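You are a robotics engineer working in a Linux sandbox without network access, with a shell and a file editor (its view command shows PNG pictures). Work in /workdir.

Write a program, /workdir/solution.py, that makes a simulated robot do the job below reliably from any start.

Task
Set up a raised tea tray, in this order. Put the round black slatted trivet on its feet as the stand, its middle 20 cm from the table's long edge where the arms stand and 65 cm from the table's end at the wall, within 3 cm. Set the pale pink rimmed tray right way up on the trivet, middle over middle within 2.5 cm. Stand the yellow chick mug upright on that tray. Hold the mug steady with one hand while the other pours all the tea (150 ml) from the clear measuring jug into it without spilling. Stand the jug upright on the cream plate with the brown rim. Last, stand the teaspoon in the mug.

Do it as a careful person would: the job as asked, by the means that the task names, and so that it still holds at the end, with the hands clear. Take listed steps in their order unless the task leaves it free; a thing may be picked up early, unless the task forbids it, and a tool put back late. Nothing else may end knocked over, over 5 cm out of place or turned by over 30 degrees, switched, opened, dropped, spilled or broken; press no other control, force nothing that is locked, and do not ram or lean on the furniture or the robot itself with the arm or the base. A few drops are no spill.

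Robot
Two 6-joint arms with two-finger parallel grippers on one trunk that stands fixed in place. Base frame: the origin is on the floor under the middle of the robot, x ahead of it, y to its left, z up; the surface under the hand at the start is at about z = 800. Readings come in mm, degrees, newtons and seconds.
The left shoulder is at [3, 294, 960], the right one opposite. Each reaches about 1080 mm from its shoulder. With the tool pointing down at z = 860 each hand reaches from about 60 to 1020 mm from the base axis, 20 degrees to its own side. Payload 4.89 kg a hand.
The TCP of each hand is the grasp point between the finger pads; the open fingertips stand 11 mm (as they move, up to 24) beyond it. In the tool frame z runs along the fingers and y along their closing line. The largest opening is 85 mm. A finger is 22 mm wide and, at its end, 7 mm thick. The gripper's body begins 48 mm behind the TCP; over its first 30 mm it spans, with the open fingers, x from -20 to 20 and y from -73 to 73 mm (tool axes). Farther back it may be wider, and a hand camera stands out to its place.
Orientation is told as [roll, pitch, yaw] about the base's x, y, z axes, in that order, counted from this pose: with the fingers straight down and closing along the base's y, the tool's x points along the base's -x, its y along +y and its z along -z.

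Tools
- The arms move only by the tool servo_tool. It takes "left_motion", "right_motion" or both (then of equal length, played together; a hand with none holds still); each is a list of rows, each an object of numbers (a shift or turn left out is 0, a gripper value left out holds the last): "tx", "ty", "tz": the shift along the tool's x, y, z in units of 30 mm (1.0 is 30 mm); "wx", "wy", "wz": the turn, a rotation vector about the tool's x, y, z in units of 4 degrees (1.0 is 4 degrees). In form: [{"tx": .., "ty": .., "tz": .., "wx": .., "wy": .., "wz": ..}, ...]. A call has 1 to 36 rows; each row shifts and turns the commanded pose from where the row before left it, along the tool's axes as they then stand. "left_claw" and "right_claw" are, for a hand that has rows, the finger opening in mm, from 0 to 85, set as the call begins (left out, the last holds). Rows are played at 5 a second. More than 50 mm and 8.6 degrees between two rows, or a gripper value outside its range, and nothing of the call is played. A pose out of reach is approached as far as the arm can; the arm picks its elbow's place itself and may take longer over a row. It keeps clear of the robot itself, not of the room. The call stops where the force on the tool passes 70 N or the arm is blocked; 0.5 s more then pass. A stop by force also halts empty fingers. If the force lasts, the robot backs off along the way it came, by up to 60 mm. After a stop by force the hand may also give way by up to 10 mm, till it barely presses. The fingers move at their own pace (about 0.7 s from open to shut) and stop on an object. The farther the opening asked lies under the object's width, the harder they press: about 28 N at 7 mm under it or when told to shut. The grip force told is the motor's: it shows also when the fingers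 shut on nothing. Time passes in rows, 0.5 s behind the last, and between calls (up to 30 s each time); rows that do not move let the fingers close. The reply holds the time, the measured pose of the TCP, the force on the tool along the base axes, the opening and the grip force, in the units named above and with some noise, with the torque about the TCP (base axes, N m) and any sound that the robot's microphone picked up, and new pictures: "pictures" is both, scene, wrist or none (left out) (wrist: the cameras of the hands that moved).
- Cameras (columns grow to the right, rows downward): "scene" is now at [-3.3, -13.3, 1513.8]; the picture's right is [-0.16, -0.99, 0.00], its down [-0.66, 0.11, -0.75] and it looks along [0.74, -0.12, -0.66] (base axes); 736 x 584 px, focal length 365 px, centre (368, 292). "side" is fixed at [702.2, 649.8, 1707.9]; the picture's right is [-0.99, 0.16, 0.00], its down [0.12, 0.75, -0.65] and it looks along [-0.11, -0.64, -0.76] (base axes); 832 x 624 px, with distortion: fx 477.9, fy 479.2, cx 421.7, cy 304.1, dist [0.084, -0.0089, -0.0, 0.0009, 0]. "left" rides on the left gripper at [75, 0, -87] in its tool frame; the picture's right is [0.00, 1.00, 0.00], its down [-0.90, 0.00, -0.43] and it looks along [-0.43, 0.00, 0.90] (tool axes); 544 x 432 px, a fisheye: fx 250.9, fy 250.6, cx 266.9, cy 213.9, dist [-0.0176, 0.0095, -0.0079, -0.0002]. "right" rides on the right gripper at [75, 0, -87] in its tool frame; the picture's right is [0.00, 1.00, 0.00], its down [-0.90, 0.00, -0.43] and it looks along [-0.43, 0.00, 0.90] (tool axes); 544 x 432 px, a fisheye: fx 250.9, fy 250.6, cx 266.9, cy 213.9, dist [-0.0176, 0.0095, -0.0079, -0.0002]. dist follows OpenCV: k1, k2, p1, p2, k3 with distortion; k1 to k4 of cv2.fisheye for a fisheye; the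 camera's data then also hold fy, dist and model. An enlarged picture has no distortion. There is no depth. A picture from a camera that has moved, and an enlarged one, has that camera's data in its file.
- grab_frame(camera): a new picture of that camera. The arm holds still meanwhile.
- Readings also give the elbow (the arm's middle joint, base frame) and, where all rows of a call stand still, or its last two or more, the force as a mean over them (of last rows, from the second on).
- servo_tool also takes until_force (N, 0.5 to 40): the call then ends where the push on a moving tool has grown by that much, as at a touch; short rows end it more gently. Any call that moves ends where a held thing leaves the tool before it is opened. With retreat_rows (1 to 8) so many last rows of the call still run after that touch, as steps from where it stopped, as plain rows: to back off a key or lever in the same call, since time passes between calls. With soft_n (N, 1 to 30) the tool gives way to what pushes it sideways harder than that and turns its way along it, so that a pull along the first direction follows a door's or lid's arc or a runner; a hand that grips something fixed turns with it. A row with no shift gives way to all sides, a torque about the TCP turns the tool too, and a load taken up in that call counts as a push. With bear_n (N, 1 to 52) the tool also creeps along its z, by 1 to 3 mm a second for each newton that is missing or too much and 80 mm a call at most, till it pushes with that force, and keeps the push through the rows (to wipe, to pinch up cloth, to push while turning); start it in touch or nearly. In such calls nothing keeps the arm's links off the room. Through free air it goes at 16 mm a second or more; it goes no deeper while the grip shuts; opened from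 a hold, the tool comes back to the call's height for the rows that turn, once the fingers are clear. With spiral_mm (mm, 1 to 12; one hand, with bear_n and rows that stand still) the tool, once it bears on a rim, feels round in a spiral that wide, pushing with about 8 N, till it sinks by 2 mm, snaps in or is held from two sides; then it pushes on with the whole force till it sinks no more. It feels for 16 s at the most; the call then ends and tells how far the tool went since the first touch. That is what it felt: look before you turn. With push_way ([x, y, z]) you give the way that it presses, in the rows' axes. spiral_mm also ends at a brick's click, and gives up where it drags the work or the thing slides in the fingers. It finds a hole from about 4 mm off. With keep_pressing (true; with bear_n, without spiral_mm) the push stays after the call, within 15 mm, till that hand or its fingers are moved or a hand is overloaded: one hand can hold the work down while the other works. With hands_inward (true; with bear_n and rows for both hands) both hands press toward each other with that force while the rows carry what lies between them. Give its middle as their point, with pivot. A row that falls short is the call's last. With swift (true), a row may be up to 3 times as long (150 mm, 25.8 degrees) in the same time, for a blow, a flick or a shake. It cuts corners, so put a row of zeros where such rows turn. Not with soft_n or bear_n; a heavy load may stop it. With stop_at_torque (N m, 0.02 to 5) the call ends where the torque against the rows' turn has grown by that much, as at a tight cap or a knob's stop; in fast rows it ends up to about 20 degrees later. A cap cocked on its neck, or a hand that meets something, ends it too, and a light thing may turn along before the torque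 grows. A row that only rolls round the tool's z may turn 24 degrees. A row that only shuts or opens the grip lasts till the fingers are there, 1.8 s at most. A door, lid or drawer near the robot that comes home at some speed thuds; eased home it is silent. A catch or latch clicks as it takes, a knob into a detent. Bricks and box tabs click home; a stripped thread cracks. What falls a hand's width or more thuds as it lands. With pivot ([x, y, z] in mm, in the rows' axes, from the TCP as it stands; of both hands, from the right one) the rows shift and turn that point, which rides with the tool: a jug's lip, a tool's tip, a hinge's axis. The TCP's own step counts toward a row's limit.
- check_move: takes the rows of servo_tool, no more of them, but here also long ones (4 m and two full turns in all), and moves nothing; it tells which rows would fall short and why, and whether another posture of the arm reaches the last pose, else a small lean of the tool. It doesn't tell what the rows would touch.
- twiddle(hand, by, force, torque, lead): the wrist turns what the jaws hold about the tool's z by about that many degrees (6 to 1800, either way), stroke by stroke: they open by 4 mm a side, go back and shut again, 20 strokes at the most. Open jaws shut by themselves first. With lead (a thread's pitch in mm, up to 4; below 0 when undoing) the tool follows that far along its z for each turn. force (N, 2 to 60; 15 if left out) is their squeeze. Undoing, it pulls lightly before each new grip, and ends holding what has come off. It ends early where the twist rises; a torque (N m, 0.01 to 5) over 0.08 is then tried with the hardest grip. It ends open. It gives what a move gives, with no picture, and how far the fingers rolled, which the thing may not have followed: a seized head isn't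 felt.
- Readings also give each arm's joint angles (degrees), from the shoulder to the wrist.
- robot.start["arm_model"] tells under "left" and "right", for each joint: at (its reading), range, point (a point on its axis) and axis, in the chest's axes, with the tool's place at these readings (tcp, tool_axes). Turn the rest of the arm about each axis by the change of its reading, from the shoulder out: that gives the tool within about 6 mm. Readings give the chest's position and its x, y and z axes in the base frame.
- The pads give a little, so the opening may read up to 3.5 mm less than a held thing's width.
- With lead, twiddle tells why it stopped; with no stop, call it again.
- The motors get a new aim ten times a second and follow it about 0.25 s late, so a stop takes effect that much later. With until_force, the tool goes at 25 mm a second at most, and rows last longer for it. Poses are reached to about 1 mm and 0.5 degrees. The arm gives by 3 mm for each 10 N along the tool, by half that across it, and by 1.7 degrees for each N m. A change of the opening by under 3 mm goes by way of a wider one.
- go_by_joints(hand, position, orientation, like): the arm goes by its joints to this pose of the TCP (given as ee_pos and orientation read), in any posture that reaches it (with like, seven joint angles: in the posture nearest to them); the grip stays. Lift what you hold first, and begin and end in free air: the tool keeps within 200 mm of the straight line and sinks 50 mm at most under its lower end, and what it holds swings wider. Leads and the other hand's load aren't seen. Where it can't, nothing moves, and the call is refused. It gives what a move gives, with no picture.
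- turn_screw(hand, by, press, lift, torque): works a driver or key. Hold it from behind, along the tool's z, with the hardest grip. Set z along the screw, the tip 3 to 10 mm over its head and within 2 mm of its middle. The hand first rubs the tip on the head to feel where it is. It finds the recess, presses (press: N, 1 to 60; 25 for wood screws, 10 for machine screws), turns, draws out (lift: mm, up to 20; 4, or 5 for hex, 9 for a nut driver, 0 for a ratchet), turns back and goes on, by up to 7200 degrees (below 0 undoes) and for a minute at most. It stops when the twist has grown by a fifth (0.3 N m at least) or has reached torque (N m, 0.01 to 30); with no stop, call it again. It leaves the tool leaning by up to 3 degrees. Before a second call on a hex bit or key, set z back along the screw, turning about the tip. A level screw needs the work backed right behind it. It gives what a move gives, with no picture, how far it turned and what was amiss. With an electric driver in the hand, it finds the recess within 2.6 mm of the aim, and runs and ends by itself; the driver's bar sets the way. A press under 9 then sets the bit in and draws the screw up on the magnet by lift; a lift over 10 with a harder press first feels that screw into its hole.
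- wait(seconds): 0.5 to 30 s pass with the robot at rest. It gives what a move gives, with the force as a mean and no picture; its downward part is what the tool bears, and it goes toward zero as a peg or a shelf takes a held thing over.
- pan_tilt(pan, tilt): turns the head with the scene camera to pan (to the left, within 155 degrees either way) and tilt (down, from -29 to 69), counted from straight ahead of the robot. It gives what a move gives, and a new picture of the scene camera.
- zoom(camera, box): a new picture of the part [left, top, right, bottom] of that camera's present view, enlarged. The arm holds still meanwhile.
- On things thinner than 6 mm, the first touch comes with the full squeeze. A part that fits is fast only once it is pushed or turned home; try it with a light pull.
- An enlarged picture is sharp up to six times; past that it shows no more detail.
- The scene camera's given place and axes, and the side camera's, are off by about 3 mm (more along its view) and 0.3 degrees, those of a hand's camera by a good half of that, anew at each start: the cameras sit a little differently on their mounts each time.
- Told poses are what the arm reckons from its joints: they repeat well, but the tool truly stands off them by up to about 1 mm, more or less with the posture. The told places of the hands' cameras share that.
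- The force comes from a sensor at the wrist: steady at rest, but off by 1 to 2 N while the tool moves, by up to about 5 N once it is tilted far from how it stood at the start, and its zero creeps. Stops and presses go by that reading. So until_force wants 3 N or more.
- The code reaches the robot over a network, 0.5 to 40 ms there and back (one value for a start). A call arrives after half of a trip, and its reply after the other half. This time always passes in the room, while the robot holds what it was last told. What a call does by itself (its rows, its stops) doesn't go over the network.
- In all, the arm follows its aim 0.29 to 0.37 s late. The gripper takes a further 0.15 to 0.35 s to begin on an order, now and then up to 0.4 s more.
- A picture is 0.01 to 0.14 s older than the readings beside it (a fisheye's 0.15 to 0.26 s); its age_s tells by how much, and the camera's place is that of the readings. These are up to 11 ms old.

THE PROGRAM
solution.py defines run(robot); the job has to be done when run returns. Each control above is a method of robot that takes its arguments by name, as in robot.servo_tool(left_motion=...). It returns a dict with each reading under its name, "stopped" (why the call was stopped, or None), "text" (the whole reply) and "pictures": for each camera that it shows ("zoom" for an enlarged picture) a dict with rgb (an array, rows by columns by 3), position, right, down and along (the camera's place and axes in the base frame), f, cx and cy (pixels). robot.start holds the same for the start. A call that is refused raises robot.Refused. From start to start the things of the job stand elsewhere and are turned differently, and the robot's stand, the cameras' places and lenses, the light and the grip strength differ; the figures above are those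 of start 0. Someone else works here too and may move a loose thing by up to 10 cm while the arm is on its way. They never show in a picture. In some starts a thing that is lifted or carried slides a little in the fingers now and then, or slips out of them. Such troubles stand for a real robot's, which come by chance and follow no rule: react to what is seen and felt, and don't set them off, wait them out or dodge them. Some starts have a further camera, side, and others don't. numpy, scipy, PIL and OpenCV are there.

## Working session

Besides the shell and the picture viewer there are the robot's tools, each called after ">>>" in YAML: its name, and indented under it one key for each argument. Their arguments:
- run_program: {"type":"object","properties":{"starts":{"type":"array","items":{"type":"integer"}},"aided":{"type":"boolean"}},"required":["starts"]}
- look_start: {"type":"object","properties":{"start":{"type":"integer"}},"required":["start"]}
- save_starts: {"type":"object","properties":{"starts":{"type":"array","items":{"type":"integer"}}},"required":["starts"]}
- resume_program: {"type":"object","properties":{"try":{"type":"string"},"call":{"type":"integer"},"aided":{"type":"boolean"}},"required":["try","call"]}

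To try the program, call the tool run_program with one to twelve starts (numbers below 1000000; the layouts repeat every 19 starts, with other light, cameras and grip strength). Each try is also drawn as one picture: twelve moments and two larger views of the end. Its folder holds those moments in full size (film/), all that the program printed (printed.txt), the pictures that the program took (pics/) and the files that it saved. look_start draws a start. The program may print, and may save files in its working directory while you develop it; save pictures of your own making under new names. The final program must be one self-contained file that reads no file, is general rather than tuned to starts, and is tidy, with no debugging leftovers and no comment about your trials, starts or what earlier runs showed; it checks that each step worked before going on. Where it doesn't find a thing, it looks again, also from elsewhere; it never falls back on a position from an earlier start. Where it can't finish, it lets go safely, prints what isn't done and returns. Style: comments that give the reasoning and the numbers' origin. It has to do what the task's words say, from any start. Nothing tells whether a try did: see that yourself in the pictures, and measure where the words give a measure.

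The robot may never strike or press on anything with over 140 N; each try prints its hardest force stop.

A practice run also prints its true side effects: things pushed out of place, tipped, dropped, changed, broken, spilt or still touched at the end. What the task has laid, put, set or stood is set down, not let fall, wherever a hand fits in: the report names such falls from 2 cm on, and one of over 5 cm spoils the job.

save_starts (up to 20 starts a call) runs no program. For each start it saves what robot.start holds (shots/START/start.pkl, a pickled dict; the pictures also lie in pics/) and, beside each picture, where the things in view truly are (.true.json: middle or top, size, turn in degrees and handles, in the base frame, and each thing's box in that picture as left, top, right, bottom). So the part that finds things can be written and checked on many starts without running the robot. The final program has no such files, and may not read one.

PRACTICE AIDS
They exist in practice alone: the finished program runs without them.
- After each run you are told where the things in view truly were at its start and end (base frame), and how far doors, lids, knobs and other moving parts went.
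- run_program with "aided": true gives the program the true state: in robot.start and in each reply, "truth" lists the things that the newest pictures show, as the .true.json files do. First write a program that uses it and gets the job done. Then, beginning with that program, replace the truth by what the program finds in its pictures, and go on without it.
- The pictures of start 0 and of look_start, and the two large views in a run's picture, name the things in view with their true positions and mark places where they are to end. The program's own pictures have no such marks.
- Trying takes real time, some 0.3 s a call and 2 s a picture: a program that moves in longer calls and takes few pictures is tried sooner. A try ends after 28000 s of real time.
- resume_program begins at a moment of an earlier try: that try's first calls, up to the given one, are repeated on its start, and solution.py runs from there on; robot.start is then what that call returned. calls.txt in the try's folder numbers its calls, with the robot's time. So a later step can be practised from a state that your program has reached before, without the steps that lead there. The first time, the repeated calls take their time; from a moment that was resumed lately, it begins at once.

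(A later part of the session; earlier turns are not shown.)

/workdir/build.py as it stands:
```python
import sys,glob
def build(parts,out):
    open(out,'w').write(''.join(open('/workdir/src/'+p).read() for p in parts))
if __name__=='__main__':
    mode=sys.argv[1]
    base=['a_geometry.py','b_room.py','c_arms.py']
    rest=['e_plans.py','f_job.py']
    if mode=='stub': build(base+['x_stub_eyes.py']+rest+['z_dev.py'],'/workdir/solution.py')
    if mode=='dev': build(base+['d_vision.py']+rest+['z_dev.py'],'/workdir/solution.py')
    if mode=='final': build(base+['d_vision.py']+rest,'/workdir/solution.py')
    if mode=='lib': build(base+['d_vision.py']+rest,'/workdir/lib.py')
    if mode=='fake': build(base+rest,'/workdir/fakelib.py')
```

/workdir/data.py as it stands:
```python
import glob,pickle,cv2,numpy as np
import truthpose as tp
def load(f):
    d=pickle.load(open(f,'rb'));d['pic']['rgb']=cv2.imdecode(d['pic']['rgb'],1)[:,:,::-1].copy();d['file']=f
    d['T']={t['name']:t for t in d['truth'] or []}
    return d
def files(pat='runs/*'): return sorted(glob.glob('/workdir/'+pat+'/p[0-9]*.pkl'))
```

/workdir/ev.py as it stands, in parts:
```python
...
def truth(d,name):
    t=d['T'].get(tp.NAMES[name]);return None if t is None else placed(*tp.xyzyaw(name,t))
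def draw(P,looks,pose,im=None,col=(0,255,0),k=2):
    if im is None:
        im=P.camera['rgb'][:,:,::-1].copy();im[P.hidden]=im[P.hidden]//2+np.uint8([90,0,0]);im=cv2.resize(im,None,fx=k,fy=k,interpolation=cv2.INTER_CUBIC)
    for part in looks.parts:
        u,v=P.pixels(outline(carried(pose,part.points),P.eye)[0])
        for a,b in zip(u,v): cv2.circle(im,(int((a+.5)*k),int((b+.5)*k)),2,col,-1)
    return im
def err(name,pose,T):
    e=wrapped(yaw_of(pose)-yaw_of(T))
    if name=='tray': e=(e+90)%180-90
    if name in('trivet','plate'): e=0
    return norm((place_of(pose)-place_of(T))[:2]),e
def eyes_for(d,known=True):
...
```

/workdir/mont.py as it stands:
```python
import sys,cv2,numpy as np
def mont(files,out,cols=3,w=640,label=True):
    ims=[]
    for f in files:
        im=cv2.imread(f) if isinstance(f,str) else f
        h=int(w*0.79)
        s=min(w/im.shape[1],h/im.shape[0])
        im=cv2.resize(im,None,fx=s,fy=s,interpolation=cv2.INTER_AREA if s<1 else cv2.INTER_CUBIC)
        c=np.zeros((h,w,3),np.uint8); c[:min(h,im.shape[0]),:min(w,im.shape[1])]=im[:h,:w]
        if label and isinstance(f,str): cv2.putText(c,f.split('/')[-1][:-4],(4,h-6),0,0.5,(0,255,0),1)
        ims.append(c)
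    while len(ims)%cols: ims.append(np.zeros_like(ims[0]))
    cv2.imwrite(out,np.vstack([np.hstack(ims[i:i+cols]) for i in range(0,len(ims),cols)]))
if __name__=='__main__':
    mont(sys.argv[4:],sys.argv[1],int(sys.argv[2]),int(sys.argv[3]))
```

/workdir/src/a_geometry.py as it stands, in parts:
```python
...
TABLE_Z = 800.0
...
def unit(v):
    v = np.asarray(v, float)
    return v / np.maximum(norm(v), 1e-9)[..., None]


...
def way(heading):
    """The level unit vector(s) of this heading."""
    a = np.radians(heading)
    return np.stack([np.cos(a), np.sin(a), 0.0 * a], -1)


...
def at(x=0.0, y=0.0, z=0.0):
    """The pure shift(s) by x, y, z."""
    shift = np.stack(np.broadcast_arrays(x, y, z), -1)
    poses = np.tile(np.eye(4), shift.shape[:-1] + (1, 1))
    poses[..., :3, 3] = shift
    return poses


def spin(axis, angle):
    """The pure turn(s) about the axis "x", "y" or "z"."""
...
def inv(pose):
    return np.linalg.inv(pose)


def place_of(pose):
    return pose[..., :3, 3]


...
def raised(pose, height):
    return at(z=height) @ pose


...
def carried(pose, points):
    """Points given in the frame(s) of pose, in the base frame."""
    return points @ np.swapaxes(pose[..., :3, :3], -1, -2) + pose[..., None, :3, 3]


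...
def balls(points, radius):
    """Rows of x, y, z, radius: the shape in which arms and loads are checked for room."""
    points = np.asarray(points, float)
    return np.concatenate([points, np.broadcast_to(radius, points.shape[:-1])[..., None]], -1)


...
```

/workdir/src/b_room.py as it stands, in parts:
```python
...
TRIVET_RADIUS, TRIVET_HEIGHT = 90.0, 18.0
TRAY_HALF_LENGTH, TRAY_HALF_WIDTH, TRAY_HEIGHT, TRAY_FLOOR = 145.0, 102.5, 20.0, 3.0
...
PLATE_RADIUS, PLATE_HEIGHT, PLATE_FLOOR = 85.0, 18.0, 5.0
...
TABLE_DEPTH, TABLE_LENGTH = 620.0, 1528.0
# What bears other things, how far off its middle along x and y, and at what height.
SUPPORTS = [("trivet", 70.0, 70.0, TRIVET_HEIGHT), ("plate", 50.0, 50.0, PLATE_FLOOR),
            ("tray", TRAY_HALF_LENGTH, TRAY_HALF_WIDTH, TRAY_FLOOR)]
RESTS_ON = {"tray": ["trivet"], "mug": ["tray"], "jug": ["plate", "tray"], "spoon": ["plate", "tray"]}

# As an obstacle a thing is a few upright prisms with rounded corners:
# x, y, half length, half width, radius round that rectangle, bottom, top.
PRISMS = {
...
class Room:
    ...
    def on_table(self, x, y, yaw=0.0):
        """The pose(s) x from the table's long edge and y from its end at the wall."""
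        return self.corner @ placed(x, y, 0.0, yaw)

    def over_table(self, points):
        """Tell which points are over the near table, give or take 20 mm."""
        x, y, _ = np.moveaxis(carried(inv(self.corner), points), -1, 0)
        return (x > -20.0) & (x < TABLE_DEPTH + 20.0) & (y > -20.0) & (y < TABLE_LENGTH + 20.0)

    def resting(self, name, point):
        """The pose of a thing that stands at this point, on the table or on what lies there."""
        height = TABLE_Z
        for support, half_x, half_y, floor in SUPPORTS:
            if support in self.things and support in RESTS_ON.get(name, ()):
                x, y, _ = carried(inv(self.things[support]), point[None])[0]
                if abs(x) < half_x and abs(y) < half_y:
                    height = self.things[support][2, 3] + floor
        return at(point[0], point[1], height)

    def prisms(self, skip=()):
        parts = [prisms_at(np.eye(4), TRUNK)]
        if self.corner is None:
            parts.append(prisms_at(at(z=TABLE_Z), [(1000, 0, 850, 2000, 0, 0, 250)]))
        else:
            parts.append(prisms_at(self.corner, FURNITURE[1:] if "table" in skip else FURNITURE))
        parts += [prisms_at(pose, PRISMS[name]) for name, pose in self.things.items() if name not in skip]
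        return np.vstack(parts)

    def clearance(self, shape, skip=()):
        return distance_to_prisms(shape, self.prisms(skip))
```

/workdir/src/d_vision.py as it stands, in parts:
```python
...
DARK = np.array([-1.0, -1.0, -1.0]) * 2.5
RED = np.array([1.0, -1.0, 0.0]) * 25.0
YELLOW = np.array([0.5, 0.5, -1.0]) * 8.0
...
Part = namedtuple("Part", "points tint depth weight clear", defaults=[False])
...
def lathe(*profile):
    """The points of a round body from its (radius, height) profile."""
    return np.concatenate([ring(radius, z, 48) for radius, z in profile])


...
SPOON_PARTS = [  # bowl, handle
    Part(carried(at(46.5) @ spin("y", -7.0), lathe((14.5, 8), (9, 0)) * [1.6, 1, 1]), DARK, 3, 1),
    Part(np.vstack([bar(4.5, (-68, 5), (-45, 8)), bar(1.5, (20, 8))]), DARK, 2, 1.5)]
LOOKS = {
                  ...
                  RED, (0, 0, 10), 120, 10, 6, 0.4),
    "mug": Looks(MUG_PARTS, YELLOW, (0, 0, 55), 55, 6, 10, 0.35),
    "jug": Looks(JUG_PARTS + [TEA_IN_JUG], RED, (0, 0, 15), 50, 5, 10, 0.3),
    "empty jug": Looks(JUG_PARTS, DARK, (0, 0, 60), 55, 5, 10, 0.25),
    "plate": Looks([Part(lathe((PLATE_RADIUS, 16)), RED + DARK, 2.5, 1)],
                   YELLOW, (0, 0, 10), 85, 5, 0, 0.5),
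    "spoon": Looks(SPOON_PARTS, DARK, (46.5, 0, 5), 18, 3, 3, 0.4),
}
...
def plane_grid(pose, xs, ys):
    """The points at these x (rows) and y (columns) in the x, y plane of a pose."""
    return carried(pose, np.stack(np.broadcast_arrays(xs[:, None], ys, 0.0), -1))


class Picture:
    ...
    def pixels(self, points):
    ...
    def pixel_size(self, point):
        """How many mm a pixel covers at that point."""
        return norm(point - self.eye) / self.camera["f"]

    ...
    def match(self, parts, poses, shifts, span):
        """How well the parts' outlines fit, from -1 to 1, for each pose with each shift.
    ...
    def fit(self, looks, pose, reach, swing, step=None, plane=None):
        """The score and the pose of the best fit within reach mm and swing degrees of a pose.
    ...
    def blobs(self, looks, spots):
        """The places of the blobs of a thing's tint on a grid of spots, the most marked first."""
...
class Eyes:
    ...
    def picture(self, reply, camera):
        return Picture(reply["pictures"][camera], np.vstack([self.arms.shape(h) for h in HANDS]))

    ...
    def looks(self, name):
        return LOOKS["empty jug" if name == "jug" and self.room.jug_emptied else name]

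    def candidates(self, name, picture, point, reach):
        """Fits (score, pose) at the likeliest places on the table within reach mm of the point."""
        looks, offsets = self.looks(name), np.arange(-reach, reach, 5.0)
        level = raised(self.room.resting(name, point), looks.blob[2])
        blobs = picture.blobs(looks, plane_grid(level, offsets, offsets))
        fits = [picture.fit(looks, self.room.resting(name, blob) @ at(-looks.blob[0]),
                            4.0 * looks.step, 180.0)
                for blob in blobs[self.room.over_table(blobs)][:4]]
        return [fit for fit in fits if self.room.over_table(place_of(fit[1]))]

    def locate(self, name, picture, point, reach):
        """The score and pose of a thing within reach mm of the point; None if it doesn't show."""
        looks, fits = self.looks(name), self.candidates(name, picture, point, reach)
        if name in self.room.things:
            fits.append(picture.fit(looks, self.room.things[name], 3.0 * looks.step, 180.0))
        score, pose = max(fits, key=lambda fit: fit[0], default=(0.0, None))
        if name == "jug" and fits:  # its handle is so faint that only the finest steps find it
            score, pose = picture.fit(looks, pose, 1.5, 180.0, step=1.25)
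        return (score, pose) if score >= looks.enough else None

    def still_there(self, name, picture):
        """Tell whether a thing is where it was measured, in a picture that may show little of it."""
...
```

View /workdir/view/a.png

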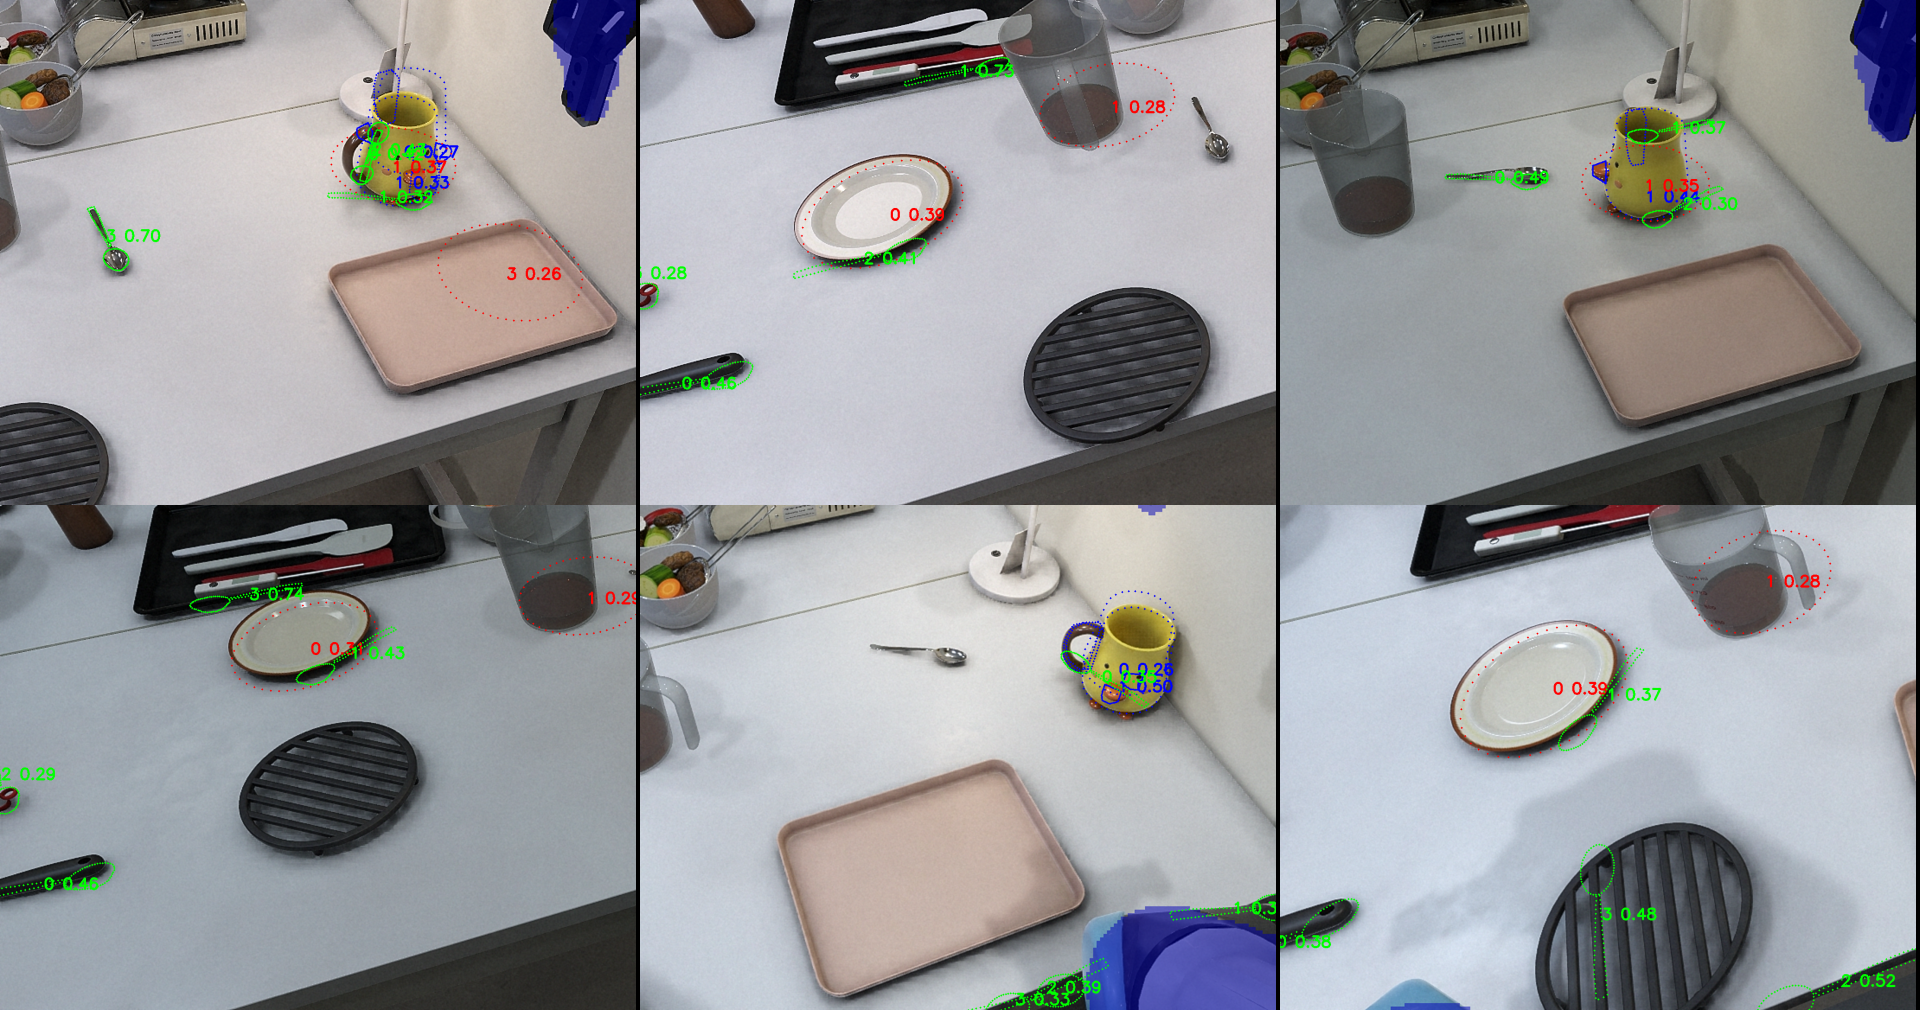

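```bash
cd /workdir; python - <<'E'
s=open('/workdir/src/d_vision.py').read()
s=s.replace('''Part(lathe((PLATE_RADIUS, 16)), RED + DARK, 2.5, 1)],
                   YELLOW, (0, 0, 10), 85, 5, 0, 0.5)''','''Part(lathe((PLATE_RADIUS, 16)), RED + YELLOW, 2.5, 1)],
                   YELLOW, (0, 0, 10), 100, 4, 0, 0.5)''')
s=s.replace('YELLOW, (0, 0, 55), 55, 6, 10, 0.35)','YELLOW, (0, 0, 55), 80, 6, 10, 0.35)')
s=s.replace('''        fits = [picture.fit(looks, self.room.resting(name, blob) @ at(-looks.blob[0]),
                            4.0 * looks.step, 180.0)
                for blob in blobs[self.room.over_table(blobs)][:4]]
        return [fit for fit in fits if self.room.over_table(place_of(fit[1]))]
''','''        # A blob that lies in or behind something else belongs to that.
        sights = blobs[:, None] + unit(picture.eye - blobs)[:, None] * np.arange(0, 200, 15)[:, None]
        free = self.room.clearance(balls(sights, 8.0), (name, "table", *RESTS_ON.get(name, ()))) > 0
        return [picture.fit(looks, self.room.resting(name, blob) @ at(-looks.blob[0]),
                            0.3 * looks.radius + 5.0, 180.0)
                for blob in blobs[free & self.room.over_table(blobs)][:4]]
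''')
open('/workdir/src/d_vision.py','w').write(s)
s=open('/workdir/src/b_room.py').read()
s=s.replace('"spoon": ["plate", "tray"]','"spoon": ["tray"]').replace('''near table, give or take 20 mm."""''','''near table."""''').replace("(x > -20.0) & (x < TABLE_DEPTH + 20.0) & (y > -20.0) & (y < TABLE_LENGTH + 20.0)","(x > 10.0) & (x < TABLE_DEPTH) & (y > 10.0) & (y < TABLE_LENGTH)")
open('/workdir/src/b_room.py','w').write(s)
E
python build.py lib
cat > t14.py <<'E'
from ev import *
from collections import defaultdict
import glob
res=defaultdict(list)
for run in sorted(glob.glob('/workdir/runs/'+sys.argv[1])):
    ds=[d for d in map(data.load,sorted(glob.glob(run+'/p0[01]*_zoom.pkl'))) if 'p004' not in d['file'] or len(sys.argv)>2][:3];Ps=[picture(d) for d in ds];E=eyes_for(ds[0],False)
    d0=data.load(sorted(glob.glob(run+'/p*_scene.pkl'))[0])
    for name in ('trivet','tray','mug','plate','jug','spoon'):
        T=truth(d0,name);t=time.time()
        fits=[(s,p,i) for P,y in zip(Ps,(300,850) if len(Ps)==2 else (200,620,1040)) for i,(s,p) in enumerate(E.candidates(name,P,place_of(E.room.on_table(290,y)),450))];t=time.time()-t
        good=[(s,*err(name,p,T),i) for s,p,i in fits if err(name,p,T)[0]<35]
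        bad=[s for s,p,i in fits if err(name,p,T)[0]>=35]
        E.room.things[name]=max(fits,key=lambda x:x[0])[1]
        res[name].append((*(max(good) if good else (0,0,0,9)),max(bad,default=0),t))
np.set_printoptions(linewidth=200,suppress=True)
for name in res:
    a=np.array(res[name])
    print(name,'true',np.round(a[:,0],2),'\n   err',np.round(a[:,1]),'yaw',np.round(a[:,2]),'rank',a[:,3],'\n   false',np.round(a[:,4],2),'t %.1f'%a[:,5].mean())
E
python t14.py '01[34]*'
```

```text
trivet true [0.87 0.85 0.81 0.87 0.79 0.82 0.83 0.7  0.78 0.81] 
   err [ 1.  3.  2.  3. 14.  6.  5.  1.  8.  5.] yaw [0. 0. 0. 0. 0. 0. 0. 0. 0. 0.] rank [0. 0. 0. 0. 0. 0. 0. 0. 0. 0.] 
   false [0.31 0.28 0.3  0.3  0.23 0.34 0.26 0.34 0.29 0.33] t 0.1
tray true [0.66 0.71 0.71 0.72 0.7  0.74 0.71 0.71 0.74 0.69] 
   err [6. 4. 2. 8. 9. 3. 3. 2. 7. 5.] yaw [ 0.  0.  0. -0. -0.  0. -0.  0. -0.  0.] rank [0. 0. 0. 0. 0. 0. 0. 0. 0. 0.] 
   false [0.16 0.16 0.22 0.2  0.18 0.2  0.16 0.19 0.17 0.22] t 0.5
mug true [0.51 0.18 0.49 0.53 0.   0.48 0.   0.52 0.   0.51] 
   err [10. 29.  3.  7.  0.  7.  0.  9.  0. 11.] yaw [ 3. 39.  3. -3.  0.  4.  0.  2.  0. -8.] rank [1. 0. 1. 1. 9. 1. 9. 0. 9. 1.] 
   false [0.27 0.2  0.18 0.2  0.24 0.2  0.2  0.18 0.26 0.23] t 1.1
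plate true [0.87 0.87 0.92 0.91 0.77 0.69 0.72 0.86 0.86 0.66] 
   err [ 7.  8.  7.  8. 14.  3.  4.  4. 14.  4.] yaw [0. 0. 0. 0. 0. 0. 0. 0. 0. 0.] rank [0. 0. 0. 0. 0. 0. 0. 0. 0. 1.] 
   false [0.16 0.22 0.2  0.22 0.16 0.25 0.25 0.22 0.21 0.23] t 0.1
jug true [0.36 0.   0.4  0.33 0.43 0.35 0.   0.37 0.38 0.42] 
   err [ 5.  0.  2.  6. 14. 14.  0.  6. 10.  6.] yaw [ 164.    0.  178.   54.   -3.    9.    0. -170.    1.    2.] rank [0. 9. 0. 1. 0. 0. 9. 0. 0. 0.] 
   false [0.16 0.18 0.16 0.2  0.22 0.14 0.22 0.21 0.18 0.15] t 1.8
spoon true [0.7  0.48 0.49 0.62 0.41 0.44 0.46 0.42 0.43 0.6 ] 
   err [ 4.  7. 14. 14.  3.  5. 11.  8. 14.  9.] yaw [ 1. -4. -5. -1. -5. -1. -6.  2.  0. -4.] rank [0. 1. 0. 0. 0. 0. 1. 0. 1. 0.] 
   false [0.67 0.67 0.65 0.67 0.67 0.43 0.67 0.62 0.45 0.45] t 1.1
```

```bash
cd /workdir; sed -i 's/YELLOW, (0, 0, 55), 80, 6, 10, 0.35)/YELLOW, (0, 0, 90), 70, 6, 10, 0.35)/' src/d_vision.py; sed -i 's/"jug": \["plate", "tray"\]/"jug": ["plate"]/' src/b_room.py; python build.py lib; sed -i "s/        E.room.things\[name\]=max/        if name=='spoon' and bad: print(np.round(place_of(inv(E.room.corner)@max([f for f in fits if err(name,f[1],T)[0]>=35],key=lambda x:x[0])[1])),end=' ')\n&/" t14.py;  python t14.py '01[34]*' | grep -A2 -E "^(\[|mug|jug|spoon)"
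```

```text
[ 40. 164.   3.] [ 77. 399.   3.] [  9. 294.   3.] [170. 330.   0.] [ 20. 287.   3.] [171. 418.   3.] [ 55. 337.   3.] [ 55. 400.   0.] [ 593. 1182.    0.] [206. 251.   0.] trivet true [0.87 0.85 0.81 0.87 0.79 0.82 0.83 0.7  0.78 0.81] 
   err [ 1.  3.  2.  3. 14.  6.  5.  1.  8.  5.] yaw [0. 0. 0. 0. 0. 0. 0. 0. 0. 0.] rank [0. 0. 0. 0. 0. 0. 0. 0. 0. 0.] 
   false [0.31 0.28 0.3  0.3  0.23 0.34 0.26 0.34 0.29 0.33] t 0.1
--
mug true [0.51 0.43 0.5  0.53 0.56 0.48 0.49 0.52 0.56 0.52] 
   err [11.  5.  2.  6. 17.  7.  4.  9.  5. 11.] yaw [ 3.  2.  3. -3. -0.  4. -3.  2. -1. -8.] rank [0. 0. 0. 0. 0. 0. 0. 0. 0. 0.] 
   false [0.25 0.21 0.24 0.2  0.21 0.2  0.19 0.2  0.16 0.3 ] t 1.1
--
jug true [0.36 0.34 0.4  0.33 0.43 0.35 0.39 0.37 0.38 0.42] 
   err [ 5.  1.  2.  6. 14. 14.  6.  6. 10.  6.] yaw [ 164.   28.  178.   54.   -3.    9.   72. -170.    1.    2.] rank [0. 0. 0. 0. 0. 0. 0. 0. 0. 0.] 
   false [0.16 0.18 0.16 0.17 0.22 0.17 0.15 0.16 0.18 0.15] t 1.7
spoon true [0.7  0.48 0.49 0.62 0.41 0.44 0.46 0.42 0.43 0.6 ] 
   err [ 4.  7. 14. 14.  3.  5. 11.  8. 14.  9.] yaw [ 1. -4. -5. -1. -5. -1. -6.  2.  0. -4.] rank [0. 0. 0. 0. 0. 0. 0. 0. 0. 0.] 
   false [0.67 0.68 0.65 0.67 0.67 0.43 0.67 0.62 0.45 0.45] t 1.1
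```

```bash
cd /workdir; python - <<'E'
s=open('/workdir/src/b_room.py').read()
i=s.index('    def resting(');j=s.index('    def prisms(self')
s=s[:i]+'''    def support(self, name, point):
        """What a thing at this point rests on, and the pose in which it does."""
        bearer, half_x, half_y, floor = SUPPORTS.get(name, (None, 0, 0, 0))
        if bearer in self.things:
            x, y, _ = carried(inv(self.things[bearer]), point[None])[0]
            if abs(x) < half_x and abs(y) < half_y:
                return bearer, at(point[0], point[1], self.things[bearer][2, 3] + floor)
        return "table", at(point[0], point[1], TABLE_Z)

'''+s[j:]
i=s.index('# What bears other');j=s.index('\n# As an obstacle')
s=s[:i]+'''# What a thing may rest on but the table: up to how far off its middle along x and y, and how high.
SUPPORTS = {"tray": ("trivet", 70, 70, TRIVET_HEIGHT), "mug": ("tray", 120, 80, TRAY_FLOOR),
            "jug": ("plate", 50, 50, PLATE_FLOOR), "spoon": ("tray", 125, 85, TRAY_FLOOR)}
'''+s[j:]
open('/workdir/src/b_room.py','w').write(s)
s=open('/workdir/src/d_vision.py').read()
i=s.index('        level = raised(self.room.resting');j=s.index('    def locate(')
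s=s[:i]+'''        level = raised(self.room.support(name, point)[1], looks.blob[2])
        blobs, fits = picture.blobs(looks, plane_grid(level, offsets, offsets)), []
        for blob in blobs[self.room.over_table(blobs)]:
            bearer, pose = self.room.support(name, blob)
            # A blob that lies in or behind something else belongs to that.
            sight = balls(blob + np.outer(np.arange(0, 200, 15), unit(picture.eye - blob)), 8.0)
            if self.room.clearance(sight, (name, "table", bearer)) > 0:
                fits.append(picture.fit(looks, pose @ at(-looks.blob[0]), 0.3 * looks.radius + 5, 180))
            if len(fits) == 4:
                break
        return fits

'''+s[j:]
open('/workdir/src/d_vision.py','w').write(s)
E
python build.py lib; cat > t16.py <<'E'
from ev import *
import glob
for run in sorted(glob.glob('/workdir/runs/'+sys.argv[1])):
    ds=[d for d in map(data.load,sorted(glob.glob(run+'/p0[01]*_zoom.pkl'))) if 'p004' not in d['file'] or len(sys.argv)>2][:3];Ps=[picture(d) for d in ds]
    d0=data.load(sorted(glob.glob(run+'/p*_scene.pkl'))[0]);E=eyes_for(d0);T=E.room.things.pop('spoon')
    out=[]
    for P,y in zip(Ps,(300,850) if len(Ps)==2 else (200,620,1040)):
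        for s,p in E.candidates('spoon',P,place_of(E.room.on_table(290,y)),450):
            out.append((s,'T' if err('spoon',p,T)[0]<30 else 'f',*[P.match([part],p[None],np.zeros((1,3)),1.5*P.pixel_size(place_of(p)))[0,0] for part in SPOON_PARTS],*place_of(inv(E.room.corner)@p)[:2]))
    print(' | '.join('%.2f %s (%.2f %.2f) %d,%d'%o for o in sorted(out)[::-1][:4]))
E
python t16.py '01[34]*'
```

```text
0.70 T (0.66 0.73) 404,546 | 0.69 T (0.70 0.70) 406,546 | 0.45 f (0.16 0.65) 602,1181 | 0.41 f (0.11 0.61) 600,193
0.48 T (0.32 0.58) 421,466 | 0.47 T (0.71 0.31) 424,467 | 0.45 f (0.16 0.64) 601,1182 | 0.40 T (0.21 0.53) 412,463
0.49 T (0.51 0.48) 479,380 | 0.47 f (0.15 0.68) 601,1169 | 0.44 T (0.38 0.48) 493,367 | 0.36 f (0.31 0.40) 572,2
0.67 f (0.56 0.75) 170,329 | 0.67 f (0.57 0.73) 170,354 | 0.67 f (0.56 0.74) 170,317 | 0.62 T (0.37 0.80) 513,472
0.41 T (0.51 0.34) 270,307 | 0.37 T (0.30 0.42) 282,308 | 0.18 f (0.05 0.27) 502,507 | 0.17 f (0.06 0.24) 352,156
0.44 T (0.72 0.25) 418,504 | 0.44 T (0.71 0.24) 417,505 | 0.36 T (0.31 0.40) 405,493 | 0.30 f (0.38 0.26) 561,67
0.50 T (0.27 0.66) 405,292 | 0.46 T (0.48 0.45) 391,299 | 0.35 f (0.43 0.29) 555,73 | 0.15 f (0.09 0.20) 429,580
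0.44 f (0.15 0.63) 609,1180 | 0.42 T (0.35 0.47) 482,285 | 0.39 T (0.31 0.44) 477,268 | 0.26 f (0.11 0.37) 190,1037
0.45 f (0.17 0.64) 592,1182 | 0.43 T (0.43 0.44) 334,261 | 0.35 T (0.22 0.43) 332,258 | 0.34 f (0.05 0.53) 591,1167
0.60 T (0.40 0.72) 476,360 | 0.39 T (0.19 0.53) 467,356 | 0.17 f (0.10 0.22) 471,611 | 0.14 f (0.09 0.18) 475,614
```

```bash
cd /workdir; sed -i 's/unit(picture.eye - blob)), 8.0)/unit(picture.eye - blob)), 16.0)/; s/\* \[1.6, 1, 1\]), DARK, 3, 1),/* [1.6, 1, 1]), DARK, 3, 3),/; s/(20, 8))\]), DARK, 2, 1.5)\]/(20, 8))]), DARK, 2, 2)]/; s/18, 3, 3, 0.4)/18, 3, 3, 0.35)/' src/d_vision.py; python build.py lib; python t16.py '01[34]*'
cat > t8.py <<'E'
from ev import *
from collections import defaultdict
res=defaultdict(list);rng=np.random.default_rng(0)
for f in data.files('runs/'+sys.argv[2]):
    d=data.load(f)
    if not d['note'] or d['note'][1]!=sys.argv[1]: continue
    name=d['note'][0];T=truth(d,name)
    if T is None: continue
    E=eyes_for(d);E.room.jug_emptied=d['where'].startswith(('jug','spoon'));P=picture(d)
    key='empty jug' if name=='jug' and E.room.jug_emptied else name
    if sys.argv[1]=='inspect':
        E.room.things[name]=at(*(rng.uniform(0,100)*way(rng.uniform(0,360))))@T@spin('z',rng.uniform(0,360));t=time.time()
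        r=E.locate(name,P,place_of(E.room.things[name]),200)
        res[key].append((r[0],*err(name,r[1],T),time.time()-t,f[14:]) if r else (0,0,0,0,f[14:]))
    else:
        E.room.things[name]=at(*(3*way(rng.uniform(0,360))))@T@spin('z',rng.normal()*1);ok=E.still_there(name,P);a=E.dbg;missed=[]
        for dist in (20,30,50,90):
            E.room.things[name]=at(*(dist*way(rng.uniform(0,360))))@T
            if E.still_there(name,P): missed.append((dist,*np.round(E.dbg,2).tolist()))
        res[key].append((*a,ok,missed,f[14:]))
for k in sorted(res):
    if sys.argv[1]=='inspect':
        a=np.array([r[:4] for r in res[k]]);w=[res[k][i][4] for i in (a[:,0].argmin(),a[:,1].argmax(),np.abs(a[:,2]).argmax())]
        print(k,len(a),'score min %.2f med %.2f | err med %.1f max %.1f | yaw med %.1f max %.1f t %.1f'%(a[:,0].min(),np.median(a[:,0]),np.median(a[:,1]),a[:,1].max(),np.median(np.abs(a[:,2])),np.abs(a[:,2]).max(),a[:,3].mean()),w)
    else:
        a=np.array([r[:2] for r in res[k]]);print(k,len(a),'score min %.2f med %.2f margin min %.2f'%(a[:,0].min(),np.median(a[:,0]),(a[:,0]-a[:,1]).min()))
        for r in res[k]:
            if not r[2] or r[3]: print('    %.2f %.2f'%r[:2],*r[2:])
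E
(python t8.py inspect '01[34]*' > o1.txt & python t8.py close '01[34]*' > o2.txt; wait); cat o1.txt o2.txt
```

```text
0.69 T (0.70 0.70) 406,546 | 0.69 T (0.67 0.72) 404,546 | 0.35 T (0.25 0.48) 391,544 | 0.35 T (0.25 0.47) 391,544
0.55 T (0.74 0.27) 423,469 | 0.55 T (0.72 0.30) 424,467 | 0.36 f (0.56 0.05) 523,130 | 0.34 T (0.27 0.45) 409,460
0.53 T (0.58 0.46) 478,377 | 0.42 T (0.39 0.48) 493,367 | 0.22 f (0.10 0.40) 348,149 | 0.21 f (0.26 0.15) 531,391
0.53 T (0.54 0.54) 503,476 | 0.52 T (0.50 0.55) 505,476 | 0.40 f (0.57 0.14) 526,137 | 0.35 f (0.34 0.35) 478,10
0.43 T (0.51 0.32) 268,302 | 0.35 T (0.30 0.42) 282,308 | 0.15 f (0.15 0.15) 591,1225 | 0.14 f (0.14 0.15) 135,504
0.54 T (0.74 0.23) 418,503 | 0.54 T (0.76 0.19) 417,506 | 0.35 T (0.34 0.37) 405,492 | 0.28 T (0.25 0.33) 401,501
0.47 T (0.48 0.45) 391,299 | 0.41 T (0.28 0.61) 405,289 | 0.13 f (0.09 0.20) 429,580 | 0.12 f (0.09 0.16) 427,577
0.42 T (0.47 0.36) 470,284 | 0.36 T (0.32 0.43) 477,268 | 0.29 f (0.39 0.16) 112,1041 | 0.21 f (0.13 0.35) 190,1038
0.44 T (0.48 0.40) 330,265 | 0.38 f (0.58 0.07) 510,124 | 0.36 f (0.17 0.64) 592,1182 | 0.31 T (0.24 0.40) 329,260
0.54 T (0.43 0.70) 476,360 | 0.33 T (0.30 0.39) 466,355 | 0.15 f (0.10 0.22) 471,611 | 0.12 f (0.09 0.18) 475,614
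empty jug 10 score min 0.00 med 0.27 | err med 2.2 max 252.8 | yaw med 1.4 max 121.3 t 0.5 ['013_start0/p097_left.pkl', '014_start8/p099_right.pkl', '013_start5/p083_left.pkl']
jug 18 score min 0.54 med 0.60 | err med 1.9 max 4.4 | yaw med 0.2 max 0.9 t 0.8 ['014_start1/p067_left.pkl', '014_start4/p063_right.pkl', '014_start1/p067_left.pkl']
mug 36 score min 0.00 med 0.60 | err med 1.9 max 5.7 | yaw med 0.4 max 2.3 t 0.3 ['014_start6/p104_right.pkl', '014_start3/p034_right.pkl', '013_start0/p033_right.pkl']
plate 18 score min 0.83 med 0.87 | err med 2.1 max 3.8 | yaw med 0.0 max 0.0 t 0.0 ['014_start6/p050_left.pkl', '014_start4/p077_left.pkl', '013_start0/p048_left.pkl']
spoon 15 score min 0.56 med 0.65 | err med 1.7 max 5.2 | yaw med 0.4 max 0.8 t 0.7 ['014_start8/p121_right.pkl', '014_start3/p104_right.pkl', '014_start12/p114_right.pkl']
tray 21 score min 0.00 med 0.72 | err med 1.6 max 43.3 | yaw med 0.1 max 0.5 t 0.1 ['013_start0/p031_right.pkl', '014_start9/p031_right.pkl', '014_start4/p032_right.pkl']
trivet 20 score min 0.77 med 0.86 | err med 2.1 max 3.6 | yaw med 0.0 max 0.0 t 0.0 ['013_start0/p008_left.pkl', '013_start5/p017_left.pkl', '013_start0/p008_left.pkl']
jug 18 score min 0.27 med 0.36 margin min 0.06
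    0.27 0.21 True [(30, 0.23000000417232513, 0.2800000011920929)] 013_start5/p063_left.pkl
mug 21 score min 0.42 med 0.58 margin min 0.21
    0.59 0.38 True [(50, 0.3400000035762787, 0.41999998688697815)] 013_start0/p069_right.pkl
spoon 15 score min 0.53 med 0.64 margin min 0.19
tray 11 score min 0.58 med 0.65 margin min 0.19
trivet 10 score min 0.37 med 0.52 margin min 0.12
```

```bash
cd /workdir; cat > t17.py <<'E'
from ev import *
from mont import mont
ims=[]
for f,name in [('013_start0/p031_right','tray'),('014_start9/p031_right','tray'),('013_start0/p097_left','jug'),('014_start8/p099_right','jug'),('013_start5/p083_left','jug'),('013_start5/p063_left','jug')]:
    d=data.load('/workdir/runs/'+f+'.pkl');T=truth(d,name);P=picture(d);E=eyes_for(d);E.room.jug_emptied=d['where'].startswith('jug');L=E.looks(name)
    im=draw(P,L,T,None,(0,0,255));o=np.arange(-200,200,5.)
    bl=P.blobs(L,plane_grid(raised(at(*place_of(T)),L.blob[2]),o,o));print(f,np.round(bl[:4]-place_of(T))[:,:2].tolist(),'at truth %.2f'%P.fit(L,T,4,4,step=2)[0])
    for s,pose in E.candidates(name,P,place_of(T)+[50,30,0],200):
        im=draw(P,L,pose,im);u,v=P.pixels(place_of(pose));cv2.putText(im,'%.2f'%(s),(int(2*u),int(2*v)),0,1.2,(0,255,0),3)
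    ims.append(im)
mont(ims,'view/a.png',3,640)
E
python t17.py
```

```text
013_start0/p031_right [[5.0, -45.0]] at truth 0.72
014_start9/p031_right [[10.0, -45.0]] at truth 0.75
013_start0/p097_left [[195.0, 70.0], [195.0, -55.0], [195.0, -195.0], [-190.0, 130.0]] at truth 0.49
014_start8/p099_right [[-120.0, 160.0], [30.0, 50.0], [-85.0, -195.0], [-190.0, -85.0]] at truth 0.57
013_start5/p083_left [[155.0, -200.0], [165.0, 85.0], [145.0, -60.0], [-40.0, 0.0]] at truth 0.33
013_start5/p063_left [[-15.0, 30.0], [-130.0, -55.0], [-130.0, -125.0], [-130.0, -145.0]] at truth 0.27
```

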